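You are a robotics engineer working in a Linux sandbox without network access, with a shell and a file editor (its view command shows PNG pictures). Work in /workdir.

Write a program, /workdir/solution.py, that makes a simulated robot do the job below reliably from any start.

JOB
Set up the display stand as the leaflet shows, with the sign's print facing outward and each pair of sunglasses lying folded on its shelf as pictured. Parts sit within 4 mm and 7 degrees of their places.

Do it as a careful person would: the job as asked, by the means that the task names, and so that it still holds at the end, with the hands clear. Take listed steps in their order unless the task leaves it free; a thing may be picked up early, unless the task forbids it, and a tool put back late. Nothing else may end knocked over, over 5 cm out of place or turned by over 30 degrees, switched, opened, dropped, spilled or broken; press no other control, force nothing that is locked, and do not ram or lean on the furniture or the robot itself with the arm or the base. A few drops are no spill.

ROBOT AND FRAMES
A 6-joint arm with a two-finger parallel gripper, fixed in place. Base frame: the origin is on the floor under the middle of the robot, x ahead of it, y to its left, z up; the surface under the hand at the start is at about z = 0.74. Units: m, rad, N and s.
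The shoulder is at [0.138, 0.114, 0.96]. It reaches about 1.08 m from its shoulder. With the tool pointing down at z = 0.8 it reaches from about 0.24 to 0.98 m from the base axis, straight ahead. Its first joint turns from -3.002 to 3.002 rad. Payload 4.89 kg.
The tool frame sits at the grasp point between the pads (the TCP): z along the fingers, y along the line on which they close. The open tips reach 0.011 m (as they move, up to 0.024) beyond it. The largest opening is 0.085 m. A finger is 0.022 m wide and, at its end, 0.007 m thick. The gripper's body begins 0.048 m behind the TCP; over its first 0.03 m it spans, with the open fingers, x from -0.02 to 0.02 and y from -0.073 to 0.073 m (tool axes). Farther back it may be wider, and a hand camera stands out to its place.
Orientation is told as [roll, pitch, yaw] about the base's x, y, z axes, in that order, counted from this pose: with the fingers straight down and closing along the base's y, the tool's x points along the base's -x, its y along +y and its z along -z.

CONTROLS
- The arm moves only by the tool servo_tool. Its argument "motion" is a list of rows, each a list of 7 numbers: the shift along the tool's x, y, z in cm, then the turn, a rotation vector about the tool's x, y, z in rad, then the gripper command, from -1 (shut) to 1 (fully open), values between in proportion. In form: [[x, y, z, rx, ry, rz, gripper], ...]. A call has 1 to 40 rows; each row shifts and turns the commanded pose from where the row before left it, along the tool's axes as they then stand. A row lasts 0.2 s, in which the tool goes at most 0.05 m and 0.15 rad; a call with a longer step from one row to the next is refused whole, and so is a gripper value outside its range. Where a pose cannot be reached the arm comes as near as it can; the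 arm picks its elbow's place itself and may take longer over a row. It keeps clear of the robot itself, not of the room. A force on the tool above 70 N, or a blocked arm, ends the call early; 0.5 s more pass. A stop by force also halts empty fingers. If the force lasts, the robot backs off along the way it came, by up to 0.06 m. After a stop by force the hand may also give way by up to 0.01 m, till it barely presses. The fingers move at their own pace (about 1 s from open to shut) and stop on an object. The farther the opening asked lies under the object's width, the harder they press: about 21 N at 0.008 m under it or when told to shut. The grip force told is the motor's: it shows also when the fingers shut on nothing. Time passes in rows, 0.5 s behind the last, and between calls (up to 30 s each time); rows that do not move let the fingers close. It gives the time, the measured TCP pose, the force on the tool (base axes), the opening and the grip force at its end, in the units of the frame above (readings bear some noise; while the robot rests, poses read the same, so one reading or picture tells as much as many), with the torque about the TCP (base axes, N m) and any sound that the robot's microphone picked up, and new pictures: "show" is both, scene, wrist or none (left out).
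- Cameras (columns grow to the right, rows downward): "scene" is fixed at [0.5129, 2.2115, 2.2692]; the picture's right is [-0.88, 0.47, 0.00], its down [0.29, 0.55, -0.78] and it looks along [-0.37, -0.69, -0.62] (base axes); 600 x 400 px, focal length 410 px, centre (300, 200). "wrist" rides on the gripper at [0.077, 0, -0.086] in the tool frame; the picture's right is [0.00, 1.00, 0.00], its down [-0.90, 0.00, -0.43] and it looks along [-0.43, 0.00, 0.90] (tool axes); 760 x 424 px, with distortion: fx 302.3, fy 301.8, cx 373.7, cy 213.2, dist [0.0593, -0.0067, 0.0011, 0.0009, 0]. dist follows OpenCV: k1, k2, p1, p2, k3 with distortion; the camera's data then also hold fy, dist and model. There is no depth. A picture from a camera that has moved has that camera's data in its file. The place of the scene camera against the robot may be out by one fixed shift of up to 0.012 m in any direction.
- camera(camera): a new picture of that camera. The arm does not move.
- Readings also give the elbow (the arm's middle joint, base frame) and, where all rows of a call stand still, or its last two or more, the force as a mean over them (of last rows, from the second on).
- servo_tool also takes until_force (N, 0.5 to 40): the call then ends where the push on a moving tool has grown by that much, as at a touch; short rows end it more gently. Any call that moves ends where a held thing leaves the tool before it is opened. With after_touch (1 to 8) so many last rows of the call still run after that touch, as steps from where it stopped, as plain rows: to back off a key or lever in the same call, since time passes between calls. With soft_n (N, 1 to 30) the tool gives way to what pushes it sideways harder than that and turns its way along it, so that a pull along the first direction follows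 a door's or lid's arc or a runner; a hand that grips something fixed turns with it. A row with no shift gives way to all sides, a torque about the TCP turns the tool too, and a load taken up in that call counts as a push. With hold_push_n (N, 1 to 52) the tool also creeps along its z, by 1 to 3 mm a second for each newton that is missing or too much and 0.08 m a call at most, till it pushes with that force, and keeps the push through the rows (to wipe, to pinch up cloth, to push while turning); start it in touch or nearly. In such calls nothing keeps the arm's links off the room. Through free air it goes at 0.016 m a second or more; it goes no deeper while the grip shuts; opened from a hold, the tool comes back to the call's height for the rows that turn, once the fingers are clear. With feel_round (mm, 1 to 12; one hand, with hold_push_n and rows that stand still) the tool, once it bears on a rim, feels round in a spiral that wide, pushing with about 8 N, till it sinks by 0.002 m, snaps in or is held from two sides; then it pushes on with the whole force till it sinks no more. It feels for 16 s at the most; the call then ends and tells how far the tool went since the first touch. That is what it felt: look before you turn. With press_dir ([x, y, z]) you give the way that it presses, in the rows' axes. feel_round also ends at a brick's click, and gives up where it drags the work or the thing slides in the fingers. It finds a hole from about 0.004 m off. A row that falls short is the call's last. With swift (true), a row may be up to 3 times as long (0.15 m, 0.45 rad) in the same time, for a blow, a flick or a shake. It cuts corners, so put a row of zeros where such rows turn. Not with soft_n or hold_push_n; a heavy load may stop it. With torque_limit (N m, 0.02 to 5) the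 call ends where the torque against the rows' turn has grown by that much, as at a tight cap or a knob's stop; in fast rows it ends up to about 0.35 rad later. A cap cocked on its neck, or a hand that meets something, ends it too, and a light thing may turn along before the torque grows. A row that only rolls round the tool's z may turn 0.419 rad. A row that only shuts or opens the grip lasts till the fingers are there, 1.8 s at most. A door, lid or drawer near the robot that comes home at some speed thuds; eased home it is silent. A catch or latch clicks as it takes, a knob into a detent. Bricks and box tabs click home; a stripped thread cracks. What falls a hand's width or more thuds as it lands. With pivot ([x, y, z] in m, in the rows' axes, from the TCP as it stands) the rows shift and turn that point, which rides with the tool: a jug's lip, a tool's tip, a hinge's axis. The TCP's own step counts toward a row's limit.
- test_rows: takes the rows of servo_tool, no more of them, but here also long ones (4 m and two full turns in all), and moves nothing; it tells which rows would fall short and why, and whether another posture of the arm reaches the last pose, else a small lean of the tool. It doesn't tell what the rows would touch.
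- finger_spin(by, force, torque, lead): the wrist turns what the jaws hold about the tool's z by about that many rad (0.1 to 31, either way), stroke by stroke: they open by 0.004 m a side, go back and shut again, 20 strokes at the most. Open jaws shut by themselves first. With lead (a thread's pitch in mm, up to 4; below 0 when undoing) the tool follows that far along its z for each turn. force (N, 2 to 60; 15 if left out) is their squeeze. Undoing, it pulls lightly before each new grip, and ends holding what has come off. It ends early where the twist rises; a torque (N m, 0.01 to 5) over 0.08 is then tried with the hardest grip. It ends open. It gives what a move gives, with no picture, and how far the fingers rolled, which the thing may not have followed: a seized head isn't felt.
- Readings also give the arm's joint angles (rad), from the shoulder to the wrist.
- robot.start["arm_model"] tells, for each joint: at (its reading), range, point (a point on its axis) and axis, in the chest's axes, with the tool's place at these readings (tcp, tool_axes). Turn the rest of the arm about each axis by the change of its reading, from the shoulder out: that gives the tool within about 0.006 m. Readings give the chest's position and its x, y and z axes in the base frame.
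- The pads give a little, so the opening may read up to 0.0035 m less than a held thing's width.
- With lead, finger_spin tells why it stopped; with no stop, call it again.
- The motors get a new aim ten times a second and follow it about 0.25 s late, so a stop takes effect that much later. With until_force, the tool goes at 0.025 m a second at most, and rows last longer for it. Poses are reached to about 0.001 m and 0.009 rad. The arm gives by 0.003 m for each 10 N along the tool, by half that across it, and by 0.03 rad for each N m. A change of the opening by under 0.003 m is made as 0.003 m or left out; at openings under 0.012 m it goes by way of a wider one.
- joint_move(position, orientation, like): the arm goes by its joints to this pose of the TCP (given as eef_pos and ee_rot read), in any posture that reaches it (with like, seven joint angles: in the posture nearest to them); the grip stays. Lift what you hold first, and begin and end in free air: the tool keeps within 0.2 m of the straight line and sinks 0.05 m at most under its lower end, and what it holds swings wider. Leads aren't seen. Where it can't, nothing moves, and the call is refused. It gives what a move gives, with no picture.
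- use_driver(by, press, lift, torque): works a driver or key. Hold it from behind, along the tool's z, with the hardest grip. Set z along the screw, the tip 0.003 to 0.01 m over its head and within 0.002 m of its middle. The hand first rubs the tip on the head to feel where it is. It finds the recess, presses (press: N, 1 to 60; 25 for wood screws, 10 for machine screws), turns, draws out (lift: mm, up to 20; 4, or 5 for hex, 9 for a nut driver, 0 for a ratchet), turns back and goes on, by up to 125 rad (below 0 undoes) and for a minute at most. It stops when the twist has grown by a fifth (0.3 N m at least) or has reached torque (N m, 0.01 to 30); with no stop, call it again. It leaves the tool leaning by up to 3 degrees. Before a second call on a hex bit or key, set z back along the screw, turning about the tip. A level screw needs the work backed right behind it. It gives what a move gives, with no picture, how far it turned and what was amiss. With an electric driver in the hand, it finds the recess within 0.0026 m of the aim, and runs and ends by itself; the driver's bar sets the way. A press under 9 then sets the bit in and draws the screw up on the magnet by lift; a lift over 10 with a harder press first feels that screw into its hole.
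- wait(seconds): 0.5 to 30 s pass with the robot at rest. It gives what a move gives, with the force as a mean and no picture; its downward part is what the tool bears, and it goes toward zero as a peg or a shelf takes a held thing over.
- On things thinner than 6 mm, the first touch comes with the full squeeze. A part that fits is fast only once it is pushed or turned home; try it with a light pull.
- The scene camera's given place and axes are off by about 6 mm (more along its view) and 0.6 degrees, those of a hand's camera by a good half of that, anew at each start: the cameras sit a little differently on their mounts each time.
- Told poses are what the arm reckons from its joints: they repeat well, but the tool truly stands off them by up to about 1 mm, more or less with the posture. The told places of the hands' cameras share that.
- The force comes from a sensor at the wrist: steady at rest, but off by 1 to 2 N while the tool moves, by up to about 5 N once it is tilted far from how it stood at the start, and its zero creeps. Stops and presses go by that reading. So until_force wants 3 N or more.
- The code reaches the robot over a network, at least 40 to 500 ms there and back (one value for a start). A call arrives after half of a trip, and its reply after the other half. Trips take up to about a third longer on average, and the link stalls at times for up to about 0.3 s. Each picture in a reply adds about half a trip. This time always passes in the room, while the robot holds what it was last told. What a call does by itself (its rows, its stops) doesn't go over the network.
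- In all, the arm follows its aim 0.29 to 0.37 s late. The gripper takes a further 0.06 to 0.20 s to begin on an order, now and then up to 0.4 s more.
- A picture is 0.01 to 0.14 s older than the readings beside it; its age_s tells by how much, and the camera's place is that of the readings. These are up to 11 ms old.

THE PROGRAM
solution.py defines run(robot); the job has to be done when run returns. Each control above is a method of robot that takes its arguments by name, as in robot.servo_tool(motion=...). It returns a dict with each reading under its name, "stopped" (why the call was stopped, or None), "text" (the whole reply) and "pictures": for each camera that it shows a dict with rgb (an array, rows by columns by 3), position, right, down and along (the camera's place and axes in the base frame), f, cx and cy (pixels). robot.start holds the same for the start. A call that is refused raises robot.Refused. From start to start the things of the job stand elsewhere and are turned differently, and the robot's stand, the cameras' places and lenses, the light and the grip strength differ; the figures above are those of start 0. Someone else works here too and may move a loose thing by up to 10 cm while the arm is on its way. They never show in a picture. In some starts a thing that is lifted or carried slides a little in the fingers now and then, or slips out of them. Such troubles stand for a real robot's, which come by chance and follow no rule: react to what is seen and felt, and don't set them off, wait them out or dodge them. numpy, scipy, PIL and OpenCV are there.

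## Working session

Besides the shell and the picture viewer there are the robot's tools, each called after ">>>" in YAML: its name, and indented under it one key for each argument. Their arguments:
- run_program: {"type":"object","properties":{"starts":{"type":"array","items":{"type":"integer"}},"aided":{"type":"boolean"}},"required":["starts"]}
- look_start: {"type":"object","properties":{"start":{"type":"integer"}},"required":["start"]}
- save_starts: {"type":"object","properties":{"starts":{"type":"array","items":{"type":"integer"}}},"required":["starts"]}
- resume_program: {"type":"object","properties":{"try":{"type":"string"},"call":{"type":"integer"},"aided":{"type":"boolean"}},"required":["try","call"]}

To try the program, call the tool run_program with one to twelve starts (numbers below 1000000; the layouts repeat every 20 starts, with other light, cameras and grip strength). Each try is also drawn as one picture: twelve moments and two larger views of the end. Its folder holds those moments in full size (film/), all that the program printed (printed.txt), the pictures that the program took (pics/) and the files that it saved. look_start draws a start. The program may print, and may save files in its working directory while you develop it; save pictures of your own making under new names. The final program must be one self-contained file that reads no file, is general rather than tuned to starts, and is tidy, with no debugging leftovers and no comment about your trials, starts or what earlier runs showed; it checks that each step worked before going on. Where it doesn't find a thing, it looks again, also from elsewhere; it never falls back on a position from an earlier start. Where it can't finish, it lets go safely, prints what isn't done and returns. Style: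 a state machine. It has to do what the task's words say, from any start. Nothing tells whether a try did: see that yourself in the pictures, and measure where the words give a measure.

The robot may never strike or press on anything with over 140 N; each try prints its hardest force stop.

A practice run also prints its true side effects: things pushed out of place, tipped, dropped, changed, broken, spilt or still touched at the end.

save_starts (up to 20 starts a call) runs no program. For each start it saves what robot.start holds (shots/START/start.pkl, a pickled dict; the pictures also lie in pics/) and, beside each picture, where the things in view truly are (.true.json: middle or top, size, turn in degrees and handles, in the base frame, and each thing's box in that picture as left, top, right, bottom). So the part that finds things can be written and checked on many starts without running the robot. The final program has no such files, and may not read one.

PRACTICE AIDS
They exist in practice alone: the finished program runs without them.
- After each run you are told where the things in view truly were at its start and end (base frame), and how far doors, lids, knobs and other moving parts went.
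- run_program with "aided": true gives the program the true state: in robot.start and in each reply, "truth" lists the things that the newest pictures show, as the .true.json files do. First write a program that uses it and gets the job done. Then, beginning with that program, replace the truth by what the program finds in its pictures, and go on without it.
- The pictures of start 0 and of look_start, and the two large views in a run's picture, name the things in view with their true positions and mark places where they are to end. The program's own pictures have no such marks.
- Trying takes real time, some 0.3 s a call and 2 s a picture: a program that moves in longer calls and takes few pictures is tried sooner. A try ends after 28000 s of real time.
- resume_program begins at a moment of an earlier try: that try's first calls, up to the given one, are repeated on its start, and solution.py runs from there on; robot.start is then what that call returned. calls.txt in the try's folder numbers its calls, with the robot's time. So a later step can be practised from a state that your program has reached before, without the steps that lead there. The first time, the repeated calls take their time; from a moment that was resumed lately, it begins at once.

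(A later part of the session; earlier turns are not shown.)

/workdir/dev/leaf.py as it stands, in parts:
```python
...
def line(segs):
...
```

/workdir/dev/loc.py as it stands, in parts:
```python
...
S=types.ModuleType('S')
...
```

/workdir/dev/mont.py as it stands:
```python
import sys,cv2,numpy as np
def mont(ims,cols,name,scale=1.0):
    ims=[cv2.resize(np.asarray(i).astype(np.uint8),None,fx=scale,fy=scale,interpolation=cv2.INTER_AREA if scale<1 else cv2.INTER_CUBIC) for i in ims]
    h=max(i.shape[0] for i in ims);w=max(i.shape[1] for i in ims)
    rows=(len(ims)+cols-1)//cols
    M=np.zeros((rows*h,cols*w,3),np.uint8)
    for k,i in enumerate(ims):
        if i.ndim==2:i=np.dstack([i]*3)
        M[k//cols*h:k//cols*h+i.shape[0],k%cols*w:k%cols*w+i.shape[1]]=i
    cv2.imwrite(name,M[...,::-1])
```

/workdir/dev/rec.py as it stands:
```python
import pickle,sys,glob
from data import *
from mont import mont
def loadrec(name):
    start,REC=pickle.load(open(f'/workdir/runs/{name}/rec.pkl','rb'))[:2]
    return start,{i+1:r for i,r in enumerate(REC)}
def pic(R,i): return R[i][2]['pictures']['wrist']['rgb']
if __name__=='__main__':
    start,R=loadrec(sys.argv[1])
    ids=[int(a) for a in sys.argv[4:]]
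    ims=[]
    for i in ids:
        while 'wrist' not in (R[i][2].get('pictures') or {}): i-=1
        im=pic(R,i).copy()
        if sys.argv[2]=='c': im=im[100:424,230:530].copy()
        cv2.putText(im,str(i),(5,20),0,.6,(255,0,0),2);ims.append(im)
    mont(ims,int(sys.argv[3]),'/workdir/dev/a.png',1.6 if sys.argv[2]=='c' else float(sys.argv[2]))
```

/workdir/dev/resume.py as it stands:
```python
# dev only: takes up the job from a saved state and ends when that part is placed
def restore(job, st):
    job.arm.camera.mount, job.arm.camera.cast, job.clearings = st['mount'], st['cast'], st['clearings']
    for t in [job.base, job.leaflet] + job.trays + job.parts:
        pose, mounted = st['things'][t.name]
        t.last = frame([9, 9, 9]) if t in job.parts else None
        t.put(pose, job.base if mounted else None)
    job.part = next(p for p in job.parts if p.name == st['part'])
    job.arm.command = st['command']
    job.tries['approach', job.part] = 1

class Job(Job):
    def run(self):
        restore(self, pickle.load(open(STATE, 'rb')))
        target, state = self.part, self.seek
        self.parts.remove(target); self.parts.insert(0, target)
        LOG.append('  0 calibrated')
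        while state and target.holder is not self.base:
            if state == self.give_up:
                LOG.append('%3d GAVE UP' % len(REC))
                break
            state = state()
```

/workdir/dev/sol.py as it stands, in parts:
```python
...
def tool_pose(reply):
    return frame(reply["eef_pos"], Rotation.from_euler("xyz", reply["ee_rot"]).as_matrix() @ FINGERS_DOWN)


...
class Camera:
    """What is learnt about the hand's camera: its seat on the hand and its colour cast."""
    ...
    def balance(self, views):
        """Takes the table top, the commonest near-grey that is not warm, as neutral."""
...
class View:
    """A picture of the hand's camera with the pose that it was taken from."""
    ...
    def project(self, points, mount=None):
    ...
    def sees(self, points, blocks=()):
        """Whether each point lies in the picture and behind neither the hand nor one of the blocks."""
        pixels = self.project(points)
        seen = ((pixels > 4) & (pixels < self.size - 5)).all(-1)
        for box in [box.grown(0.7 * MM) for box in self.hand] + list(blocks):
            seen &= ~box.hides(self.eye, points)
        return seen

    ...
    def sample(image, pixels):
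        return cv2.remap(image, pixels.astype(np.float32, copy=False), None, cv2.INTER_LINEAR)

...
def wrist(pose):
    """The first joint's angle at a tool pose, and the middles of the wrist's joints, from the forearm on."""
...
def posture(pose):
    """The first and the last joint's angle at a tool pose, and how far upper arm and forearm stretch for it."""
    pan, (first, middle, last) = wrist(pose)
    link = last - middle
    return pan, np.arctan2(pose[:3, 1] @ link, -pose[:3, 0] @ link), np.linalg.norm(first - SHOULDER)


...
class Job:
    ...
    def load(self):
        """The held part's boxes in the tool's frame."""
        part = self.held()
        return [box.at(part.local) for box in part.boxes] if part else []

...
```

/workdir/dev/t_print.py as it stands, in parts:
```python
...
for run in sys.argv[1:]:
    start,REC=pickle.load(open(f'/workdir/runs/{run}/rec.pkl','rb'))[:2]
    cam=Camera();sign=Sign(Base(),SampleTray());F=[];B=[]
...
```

```bash
cd /workdir; cat dev/calls.py; python3 - <<'E'
import pickle,numpy as np
np.set_printoptions(suppress=True,precision=3,linewidth=200)
s,R=pickle.load(open('runs/022_start1/rec.pkl','rb'))
for i in list(range(34,47))+list(range(62,71))+[132,133,134,135,136,137]:
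    n,k,r=R[i-1]
    print(i,len(k.get('motion',[])),np.array(r['eef_pos']),np.array(r['ee_rot']),'q',np.array(r['joint angles']),'el',np.array(r['elbow']),r['ft_force'],(r['stopped'] or '')[:60])
print(R[36][2]['text'])
print(R[40][2]['text'])
E
```

```text
"""calls.py RUN from to - readings of calls"""
import sys
from rec import *
s,R=loadrec(sys.argv[1])
for i in sum([list(range(int(a.split('-')[0]),int(a.split('-')[-1])+1)) for a in sys.argv[2:]],[]):
    n,k,r=R[i];print(i,len(k.get('motion',[])),r['t'],r['eef_pos'],r['ee_rot'],'F',r['ft_force'],'T',r['torque'],r['grip_width'],r['finger_force'],(r['stopped'] or '')[:48],[l for l in r['text'].split('\n') if 'sound' in l or 'hear' in l or 'thud' in l])
34 15 [ 0.435 -0.701  0.974] [ 0.     0.06  -2.472] q [-1.267  0.773  0.     0.916  1.669  1.515  1.204] el [ 0.156 -0.281  1.264] [-0.4, -0.8, 0.1] 
35 1 [ 0.435 -0.701  0.974] [ 0.     0.06  -2.472] q [-1.267  0.773  0.     0.916  1.669  1.515  1.204] el [ 0.156 -0.281  1.264] [-0.5, -0.7, 0.1] 
36 1 [ 0.435 -0.701  0.974] [ 0.     0.06  -2.472] q [-1.267  0.773  0.     0.916  1.669  1.515  1.204] el [ 0.156 -0.281  1.264] [-0.4, -0.7, 0.3] 
37 17 [ 0.371 -0.743  0.974] [-0.002  0.82  -2.6  ] q [-1.541  1.004  0.     0.574  1.094  0.88   0.883] el [ 0.078 -0.358  1.188] [1.6, -2.4, 1.7] stopped in row 10: the arm was blocked (forearm on something
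38 1 [ 0.371 -0.743  0.974] [ 0.     0.818 -2.601] q [-1.541  1.004  0.     0.574  1.096  0.88   0.883] el [ 0.078 -0.358  1.188] [1.8, -2.4, 1.7] 
39 5 [ 0.371 -0.744  1.014] [ 0.     0.818 -2.601] q [-1.541  1.012  0.     0.454  0.986  0.88   0.883] el [ 0.078 -0.36   1.185] [1.7, -2.0, 1.2] 
40 1 [ 0.37  -0.744  1.014] [ 0.     0.818 -2.601] q [-1.541  1.012  0.     0.454  0.984  0.88   0.883] el [ 0.078 -0.36   1.185] [1.8, -1.9, 1.2] 
41 26 [ 0.37  -0.743  1.014] [ 0.     0.78  -2.475] q [-1.522  1.206  0.     0.042  0.728  0.958  0.787] el [ 0.086 -0.396  1.111] [1.5, -2.1, 1.2] 
42 1 [ 0.369 -0.743  1.014] [ 0.     0.782 -2.477] q [-1.522  1.208  0.     0.04   0.726  0.958  0.785] el [ 0.086 -0.396  1.111] [1.5, -2.2, 1.4] 
43 20 [ 0.37  -0.74   1.013] [ 0.002  0.764 -2.447] q [-1.515  1.211  0.     0.026  0.721  0.981  0.771] el [ 0.089 -0.397  1.109] [1.2, -2.2, 1.5] 
44 1 [ 0.37  -0.74   1.013] [ 0.002  0.764 -2.447] q [-1.517  1.211  0.     0.026  0.721  0.981  0.771] el [ 0.089 -0.397  1.109] [1.2, -2.3, 1.5] 
45 19 [ 0.369 -0.736  1.013] [ 0.012  0.755 -2.407] q [-1.513  1.19   0.     0.066  0.735  0.998  0.742] el [ 0.09  -0.394  1.118] [1.7, -1.9, 1.4] 
46 1 [ 0.368 -0.736  1.012] [ 0.012  0.755 -2.407] q [-1.513  1.19   0.     0.066  0.733  0.998  0.742] el [ 0.09  -0.394  1.118] [1.6, -2.0, 1.2] 
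62 1 [0.586 0.179 1.115] [0.    0.178 0.297] q [ 0.099  0.218  0.     1.363  1.408  1.606 -0.194] el [0.151 0.016 1.375] [-1.2, -0.9, -0.3] 
63 1 [0.586 0.179 1.115] [0.    0.178 0.297] q [ 0.099  0.218  0.     1.363  1.408  1.606 -0.194] el [0.151 0.016 1.375] [-1.3, -0.7, -0.4] 
64 38 [ 0.347 -0.728  1.006] [-0.002  0.871 -2.609] q [-1.58   0.944  0.     0.614  1.009  0.855  0.819] el [ 0.064 -0.344  1.209] [2.1, -1.9, 1.9] stopped in row 33: the arm was blocked; the commanded pose i
65 1 [ 0.347 -0.728  1.006] [-0.002  0.871 -2.609] q [-1.58   0.946  0.     0.613  1.007  0.855  0.82 ] el [ 0.064 -0.345  1.209] [2.1, -2.0, 2.1] 
66 14 [ 0.391 -0.735  0.776] [ 0.     0.873 -2.607] q [-1.525  1.147  0.     0.826  1.464  0.829  0.88 ] el [ 0.084 -0.387  1.135] [2.3, -2.2, 2.2] 
67 1 [ 0.391 -0.735  0.777] [ 0.002  0.871 -2.607] q [-1.525  1.147  0.     0.827  1.466  0.829  0.881] el [ 0.084 -0.387  1.135] [2.2, -2.3, 2.1] 
68 5 [ 0.391 -0.734  0.817] [ 0.     0.871 -2.607] q [-1.525  1.1    0.     0.815  1.405  0.829  0.881] el [ 0.084 -0.378  1.153] [2.0, -2.2, 1.5] 
69 1 [ 0.391 -0.735  0.817] [ 0.001  0.871 -2.6  ] q [-1.525  1.103  0.     0.805  1.396  0.831  0.873] el [ 0.084 -0.379  1.152] [1.9, -2.0, 1.7] 
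70 32 [ 0.387 -0.733  0.974] [ 0.011  0.806 -2.37 ] q [-1.494  1.265  0.     0.024  0.71   0.974  0.698] el [ 0.098 -0.404  1.088] [1.6, -2.4, 1.4] 
132 1 [0.586 0.179 1.115] [0.001 0.18  0.293] q [ 0.099  0.222  0.     1.36   1.403  1.604 -0.192] el [0.152 0.016 1.375] [-1.6, -0.9, 0.1] 
133 38 [ 0.344 -0.725  1.022] [-0.005  0.871 -2.604] q [-1.581  0.941  0.     0.579  0.96   0.862  0.81 ] el [ 0.064 -0.344  1.21 ] [1.5, -2.0, 2.1] stopped in row 32: the arm was blocked; the commanded pose i
134 1 [ 0.344 -0.725  1.022] [-0.005  0.871 -2.604] q [-1.581  0.941  0.     0.579  0.962  0.862  0.81 ] el [ 0.064 -0.344  1.21 ] [1.3, -1.8, 2.1] 
135 15 [ 0.392 -0.734  0.774] [-0.007  0.872 -2.597] q [-1.524  1.161  0.     0.803  1.44   0.836  0.867] el [ 0.086 -0.389  1.13 ] [1.6, -2.0, 2.3] 
136 1 [ 0.392 -0.734  0.775] [-0.007  0.872 -2.597] q [-1.522  1.161  0.     0.801  1.438  0.836  0.866] el [ 0.086 -0.389  1.13 ] [1.5, -2.2, 2.3] 
137 4 [ 0.392 -0.733  0.76 ] [ 0.007  0.875 -2.604] q [-1.525  1.166  0.     0.836  1.494  0.824  0.878] el [ 0.085 -0.39   1.127] [1.6, -2.0, 2.5] 
t: 647.1
eef_pos: [0.3706, -0.7432, 0.9738]
ee_rot: [-0.002, 0.82, -2.6]
ft_force: [1.6, -2.4, 1.7]
torque: [0.14, 0.23, 0.31]
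grip_width: 0.0781
finger_force: 0.1
joint angles: [-1.541, 1.004, 0.0, 0.574, 1.094, 0.88, 0.883]
elbow: [0.078, -0.3581, 1.1879]
joints allow a turn about the tool's z of: [2.094, -3.84]
the forearm leant on something, up to 46 N
chest position: [0.0001, 0.0001, 0.9599]
chest axes: [[1.0, -0.0001, 0.0], [0.0001, 1.0, 0.0], [0.0, 0.0, 1.0]]
stops so far: 1
stopped in row 10: the arm was blocked (forearm on something outside); the commanded pose is now the measured one
t: 653.0
eef_pos: [0.3696, -0.7432, 1.0141]
ee_rot: [0.0, 0.78, -2.475]
ft_force: [1.5, -2.1, 1.2]
torque: [0.13, 0.17, 0.24]
grip_width: 0.0848
finger_force: 0.1
joint angles: [-1.522, 1.206, 0.0, 0.042, 0.728, 0.958, 0.787]
elbow: [0.086, -0.3959, 1.1109]
out of reach, approached as far as the arm can: row 3 (row 3: joint 3 at its end (1 is at the shoulder); short by 0.001 m and 0.14 rad)
joints allow a turn about the tool's z of: [2.269, -3.84]
chest position: [0.0001, 0.0001, 0.9599]
chest axes: [[1.0, 0.0, 0.0], [0.0, 1.0, 0.0], [0.0, 0.0, 1.0]]
stops so far: 1
```

View /workdir/runs/022_start1/film.png

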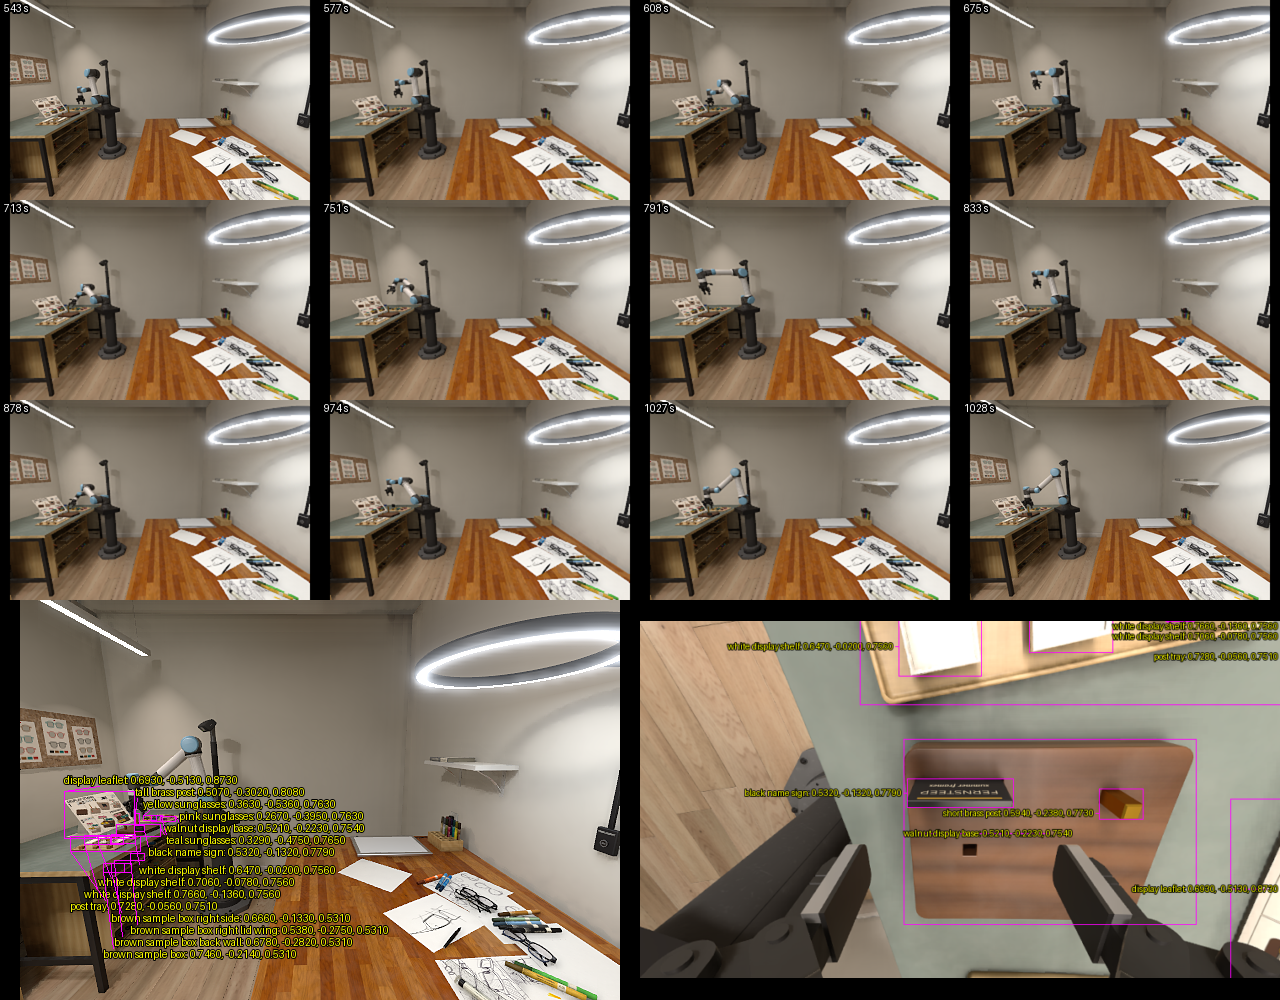

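```bash
cd /workdir && cat > dev/t_block.py <<'E'
from loc import *
s,R=pickle.load(open('runs/022_start1/rec.pkl','rb'))
for i in (37,64,133,41,70,135):
    r=R[i-1][2];p=S.tool_pose(r);print(i,r['elbow'],S.wrist(p)[1].round(3).tolist(),np.round(S.posture(p),2))
st=pickle.load(open('shots/1/start.pkl','rb'));c=st['pictures']['scene']
im=cv2.resize(np.asarray(c['rgb'])[...,::-1],None,fx=3,fy=3,interpolation=cv2.INTER_CUBIC)
def pr(p):
    d=np.array(p)-c['position'];return tuple(int(3*v) for v in (c['cx']+c['f']*d@c['right']/(d@c['along']),c['cy']+c['f']*d@c['down']/(d@c['along'])))
for i in (37,64):
    r=R[i-1][2];p=S.tool_pose(r);pts=[r['elbow'],*S.wrist(p)[1],p[:3,3]]
    for a,b in zip(pts,pts[1:]): cv2.line(im,pr(a),pr(b),(0,0,255),2)
cv2.imwrite('dev/a.png',im[:800,:1200]);print(c['position'])
E
python3 dev/t_block.py; ls runs/022_start1/film | head -20
```

```text
37 [0.078, -0.3581, 1.1879] [[0.083, -0.75, 1.186], [0.217, -0.746, 1.186], [0.219, -0.835, 1.139]] [-1.54  0.88  0.78]
64 [0.064, -0.3441, 1.209] [[0.055, -0.736, 1.214], [0.189, -0.737, 1.214], [0.188, -0.823, 1.162]] [-1.58  0.82  0.78]
133 [0.064, -0.344, 1.2099] [[0.053, -0.734, 1.23], [0.187, -0.736, 1.23], [0.186, -0.821, 1.177]] [-1.58  0.81  0.78]
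41 [0.086, -0.3959, 1.1109] [[0.098, -0.768, 1.236], [0.232, -0.762, 1.236], [0.236, -0.848, 1.186]] [-1.52  0.79  0.82]
70 [0.098, -0.4039, 1.0879] [[0.12, -0.78, 1.197], [0.254, -0.769, 1.197], [0.26, -0.853, 1.142]] [-1.49  0.7   0.82]
135 [0.086, -0.389, 1.13] [[0.096, -0.751, 0.98], [0.23, -0.745, 0.98], [0.234, -0.831, 0.93]] [-1.52  0.87  0.75]
[0.945 2.075 1.343]
00_543s.png
01_577s.png
02_608s.png
03_675s.png
04_713s.png
05_751s.png
06_791s.png
07_833s.png
08_878s.png
09_974s.png
10_1027s.png
11_1028s.png
```

View /workdir/dev/a.png

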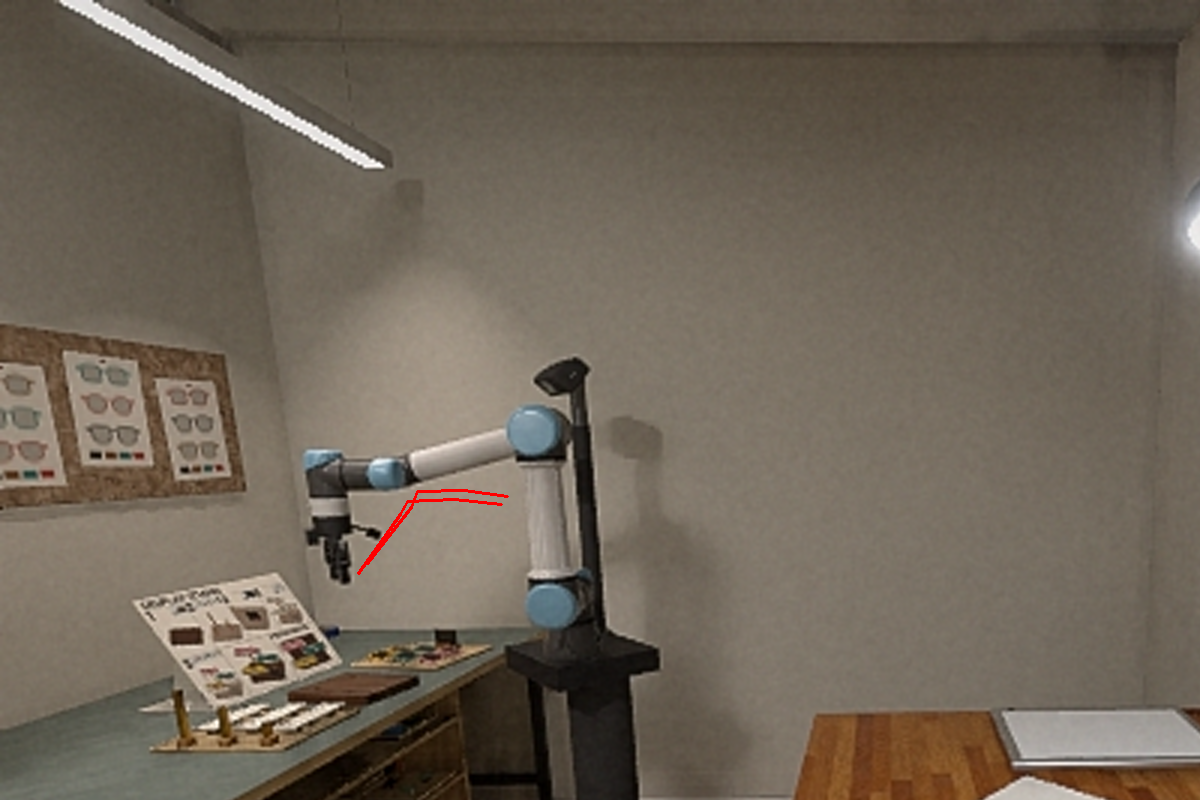

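```bash
cd /workdir && cat > dev/t_wall.py <<'E'
from loc import *
import glob,json
for f in sorted(glob.glob('runs/01[2-9]*/rec.pkl')+glob.glob('runs/02*/rec.pkl')):
    s,R=pickle.load(open(f,'rb'))
    lean=[(i+1,l) for i,(n,k,r) in enumerate(R) for l in r['text'].split('\n') if 'leant' in l or 'blocked' in l]
    print(f.split('/')[1],[(i,l[:46]) for i,l in lean[:3]])
    del R
for d in sorted(glob.glob('shots/*'),key=lambda s:int(s.split('/')[1])):
    T={}
    for f in glob.glob(d+'/**/*.true.json',recursive=True):
        for t in json.load(open(f))['things']: T[t['name']]=t
    print(d,{n[:12]:(t['centre'][:2],t.get('yaw')) for n,t in T.items() if any(k in n for k in('goods tray','leaflet','base')) or n=='brown sample box'})
E
python3 dev/t_wall.py; cat dev/pics.py
```

```text
012_start0 []
012_start1 []
012_start2 []
012_start3 []
013_start2 []
013_start3 []
013_start5 []
013_start6 []
013_start7 []
013_start9 []
014_start10 []
014_start2 []
014_start3 []
015_start11 []
015_start13 []
015_start14 []
015_start16 []
015_start17 []
015_start18 []
015_start19 []
015_start30 []
016_start11 []
016_start18 []
017_start1 []
018_start1 []
019_start1 []
021_start1 []
022_start1 [(37, 'the forearm leant on something, up to 46 N'), (37, 'stopped in row 10: the arm was blocked (forear'), (64, 'the forearm leant on something, up to 29 N')]
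shots/0 {'walnut displ': ([0.514, -0.316], 52.0)}
shots/1 {'walnut displ': ([0.521, -0.223], 126.0), 'display leaf': ([0.693, -0.513], -137.0)}
shots/2 {'walnut displ': ([0.503, -0.185], 14.0), 'display leaf': ([0.698, -0.418], -144.0)}
shots/3 {'walnut displ': ([0.447, 0.128], -119.0), 'display leaf': ([0.749, 0.071], -97.0)}
shots/4 {'walnut displ': ([0.496, -0.254], 121.0), 'display leaf': ([0.719, -0.447], -136.0)}
shots/5 {'walnut displ': ([0.491, -0.245], -67.0)}
shots/6 {'walnut displ': ([0.417, -0.448], -47.0)}
shots/7 {'walnut displ': ([0.466, -0.358], -55.0)}
shots/8 {'walnut displ': ([0.425, -0.319], 52.0)}
shots/9 {'walnut displ': ([0.49, -0.245], -79.0), 'display leaf': ([0.706, -0.451], -126.0)}
shots/10 {'walnut displ': ([0.427, -0.332], -59.0)}
shots/11 {'walnut displ': ([0.524, -0.307], 28.0)}
shots/12 {'walnut displ': ([0.521, -0.24], -31.0)}
shots/13 {'walnut displ': ([0.485, -0.348], 138.0)}
shots/14 {'walnut displ': ([0.381, -0.319], -129.0), 'display leaf': ([0.599, -0.515], -131.0)}
shots/15 {'walnut displ': ([0.383, -0.364], -47.0)}
shots/16 {'walnut displ': ([0.479, -0.316], 94.0)}
shots/17 {'walnut displ': ([0.454, -0.312], 51.0)}
shots/18 {'walnut displ': ([0.467, -0.357], -135.0)}
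shots/19 {'walnut displ': ([0.512, -0.241], 128.0), 'display leaf': ([0.821, -0.398], -144.0)}
"""pics.py x0,x1,y0,y1 scale cols RUN:call,call ... """
import sys
from rec import *
x0,x1,y0,y1=map(int,sys.argv[1].split(','));ims=[];sc=float(sys.argv[2])
for a in sys.argv[4:]:
    run,ids=a.split(':');s,R=loadrec(run)
    for i in map(int,ids.split(',')):
        while 'wrist' not in (R[i][2].get('pictures') or {}): i-=1
        im=cv2.resize(pic(R,i)[y0:y1,x0:x1],None,fx=sc,fy=sc,interpolation=cv2.INTER_CUBIC if sc>1 else cv2.INTER_AREA)
        cv2.putText(im,f'{run[9:]}:{i}',(5,18),0,.55,(255,0,0),2);ims.append(im)
mont(ims,int(sys.argv[3]),'/workdir/dev/a.png')
```

```bash
cd /workdir && cat > dev/t_map.py <<'E'
from loc import *
ims=[]
for run in sys.argv[1:]:
    s,R=pickle.load(open(f'runs/{run}/rec.pkl','rb'))
    cam=S.Camera();P=[r for n,k,r in R[:36] if 'wrist' in (r.get('pictures') or {}) and r['eef_pos'][2]>1.03]
    V=[S.View(cam,r) for r in P];cam.balance(V)
    x,y=np.meshgrid(np.arange(1.3,-0.3,-.004),np.arange(0.7,-1.3,-.004),indexing='ij');pl=np.stack([x,y,np.full_like(x,.74)],-1)
    tot=np.zeros(x.shape+(3,));n=np.zeros(x.shape)+1e-6
    for v in V:
        px=v.project(pl);ok=v.sees(pl.reshape(-1,3)).reshape(x.shape)
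        tot+=v.sample(np.ascontiguousarray(v.img),px)*ok[...,None];n+=ok
    im=np.ascontiguousarray((tot/n[...,None]).astype(np.uint8))
    pt=lambda p:(int((0.7-p[1])/.004),int((1.3-p[0])/.004))
    cv2.circle(im,pt((0,0)),6,(255,0,0),-1)
    for n_,k,r in R:
        for w in S.wrist(S.tool_pose(r))[1][:1]: cv2.circle(im,pt(w),1,(255,255,0),-1)
    if run.endswith('start1'):
        for w in ((0.083,-0.75),(0.055,-0.736)): cv2.circle(im,pt(w),4,(255,0,255),-1)
    cv2.putText(im,run,(5,18),0,.55,(255,0,0),2);ims.append(im);del R
mont(ims,3,'/workdir/dev/a.png')
E
python3 dev/t_map.py 017_start1 013_start6 015_start14 014_start3 015_start19 015_start17
```

```text
(no output)
```

View /workdir/dev/a.png

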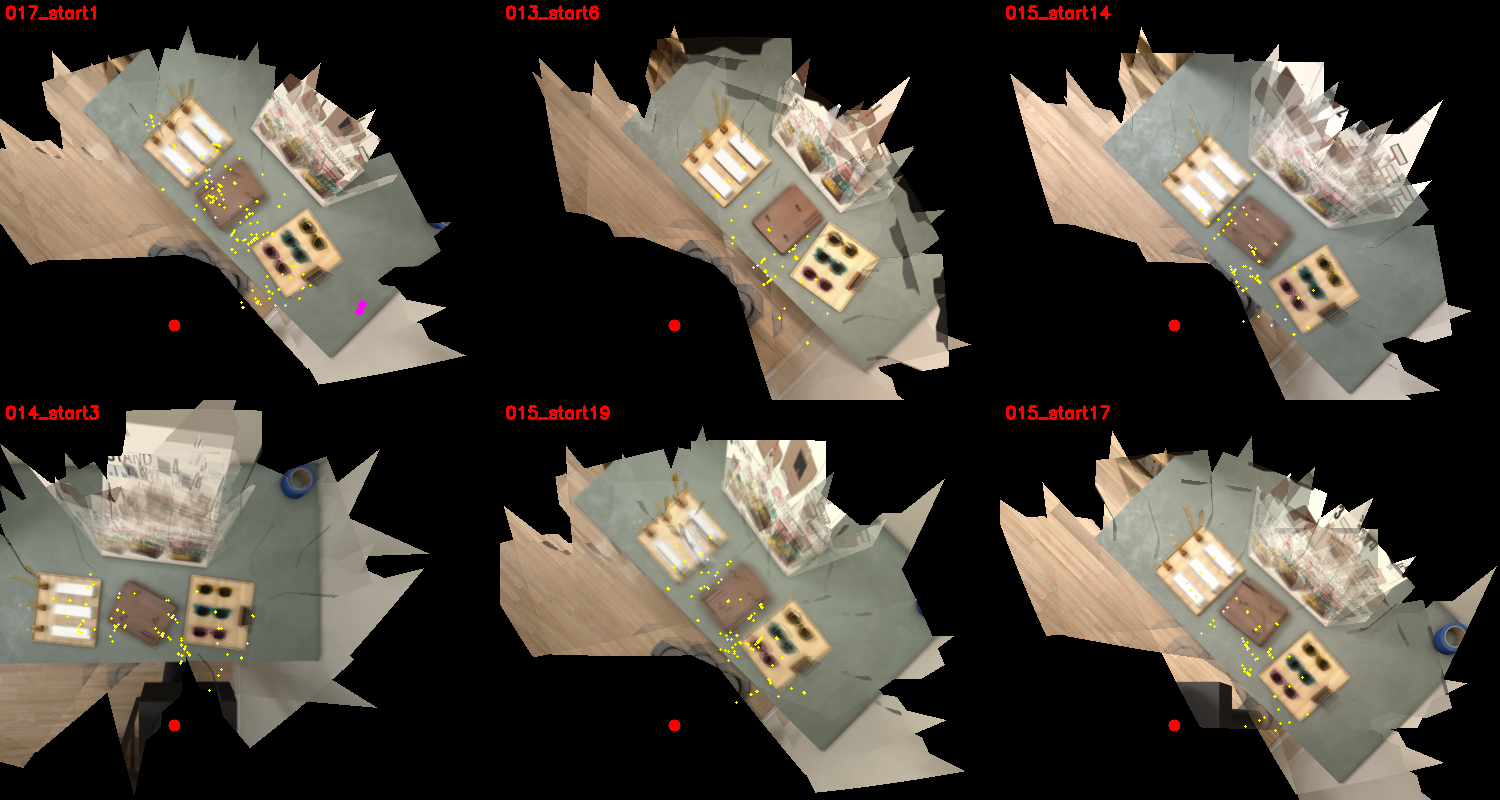

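```bash
cd /workdir; cat > dev/t_str.py <<'E'
from loc import *
import glob
for f in sorted(glob.glob('runs/01[3-6]*/rec.pkl')):
    s,R=pickle.load(open(f,'rb'))
    P=[S.tool_pose(r) for n,k,r in R]
    print(f.split('/')[1],'max stretch %.3f'%max(S.posture(p)[2] for p in P),'low %.3f'%max([0]+[S.posture(p)[2] for p in P if p[2,3]<.86]),end=' | ')
    del R
E
python3 dev/t_str.py; python3 dev/replay.py 2>&1 | tail -3; sed -n 1,80p dev/replay.py
```

```text
013_start2 max stretch 0.659 low 0.579 | 013_start3 max stretch 0.657 low 0.617 | 013_start5 max stretch 0.679 low 0.656 | 013_start6 max stretch 0.683 low 0.649 | 013_start7 max stretch 0.699 low 0.677 | 013_start9 max stretch 0.670 low 0.648 | 014_start10 max stretch 0.751 low 0.631 | 014_start2 max stretch 0.782 low 0.688 | 014_start3 max stretch 0.717 low 0.616 | 015_start11 max stretch 0.817 low 0.711 | 015_start13 max stretch 0.730 low 0.661 | 015_start14 max stretch 0.686 low 0.574 | 015_start16 max stretch 0.671 low 0.661 | 015_start17 max stretch 0.671 low 0.601 | 015_start18 max stretch 0.555 low 0.000 | 015_start19 max stretch 0.766 low 0.720 | 015_start30 max stretch 0.673 low 0.630 | 016_start11 max stretch 0.800 low 0.730 | 016_start18 max stretch 0.674 low 0.631 |     S,job,cap=replay(sys.argv[1],os.environ.get('CUR'),max([int(w[0]) for w in want]) if want else 10**9)
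                     ~~~~~~~~^^^
IndexError: list index out of range
"""replay.py RUN [call:tag ...]  - replays the recorded replies through the run's own solution (or the current with CUR=1), draws fits"""
import sys,os,pickle,importlib.util,numpy as np,cv2
from mont import mont
class Fake:
    class Refused(Exception): pass
    def __init__(s,start,REC): s.start,s.REC,s.i=start,REC,0
    def __getattr__(s,name):
        def call(**kw):
            if s.i>=len(s.REC): raise StopIteration
            n,k,r=s.REC[s.i]
            if n!=name or ('show' in k)!=('show' in kw): print('DIVERGED at',s.i+1);raise StopIteration
            s.i+=1;return r
        return call
def replay(run,cur=False,upto=10**9):
    path='/workdir/solution.py' if cur else f'/workdir/runs/{run}/solution.py'
    sp=importlib.util.spec_from_file_location('S',path);S=importlib.util.module_from_spec(sp);sp.loader.exec_module(S)
    start,REC=pickle.load(open(f'/workdir/runs/{run}/rec.pkl','rb'))[:2]
    np.set_printoptions(suppress=True)
    fits={};cap=[]
    fp,nt=S.fit_pose,S.note
    def fit_pose(edges,pose,views,leeway,blocks=(),own=(),**kw):
        f=fp(edges,pose,views,leeway,blocks,own,**kw);f.args=(edges,pose,views,leeway,list(blocks)+[b.at(f.pose) for b in own],kw);return f
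    def note(tag,part,fit=None,*a,**kw):
        nt(tag,part,fit,*a,**kw)
        if fit is not None and hasattr(fit,'args'): cap.append((len(S.REC),tag.strip(),part,fit))
    S.fit_pose,S.note=fit_pose,note
    job=S.Job(S.Tap(Fake(start,REC[:upto])))
    try: job.run()
    except StopIteration: pass
    S.fit_pose=fp
    return S,job,cap
def overlay(S,edges,pose,v,blocks,scale=2,img=None):
    if img is None: img=cv2.resize(v.img,None,fx=scale,fy=scale,interpolation=cv2.INTER_CUBIC).clip(0,255).astype(np.uint8)
    t=S.Trace(v,edges,pose,blocks,5)
    if t.count:
        for p,h in zip(t.pixels,t.hits()):
            cv2.circle(img,tuple(np.rint(((p+.5)*scale-.5)*8).astype(int).tolist()),12,(0,255,0) if h else (255,0,0),-1,cv2.LINE_AA,3)
    return img
if __name__=='__main__':
    want=[a.split(':') for a in sys.argv[2:]]
    S,job,cap=replay(sys.argv[1],os.environ.get('CUR'),max([int(w[0]) for w in want]) if want else 10**9)
    if not want: print('\n'.join(S.LOG))
    ims=[];sc=float(os.environ.get('SC',1.25))
    for n,tag in want:
        for c in cap:
            if c[0]==int(n) and c[1]==tag:
                e,p,views,l,b,kw=c[3].args
                im=overlay(S,e,c[3].pose,views[-1],b,sc)
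                if os.environ.get("CROP"): x0,x1,y0,y1=(220,540,0,424) if os.environ["CROP"]=="1" else map(int,os.environ["CROP"].split(","));im=im[int(y0*sc):int(y1*sc),int(x0*sc):int(x1*sc)].copy()
                cv2.putText(im,f'{n} {tag} q{c[3].quality:.2f}',(5,20),0,.6,(255,0,0),2);ims.append(im)
    if ims: mont(ims,int(os.environ.get('COLS',2)),'/workdir/dev/a.png')
```

```bash
cd /workdir && python3 dev/pics.py 130,630,0,424 0.8 4 022_start1:133,135,137,140,148,150,152,154
```

```text
(no output)
```

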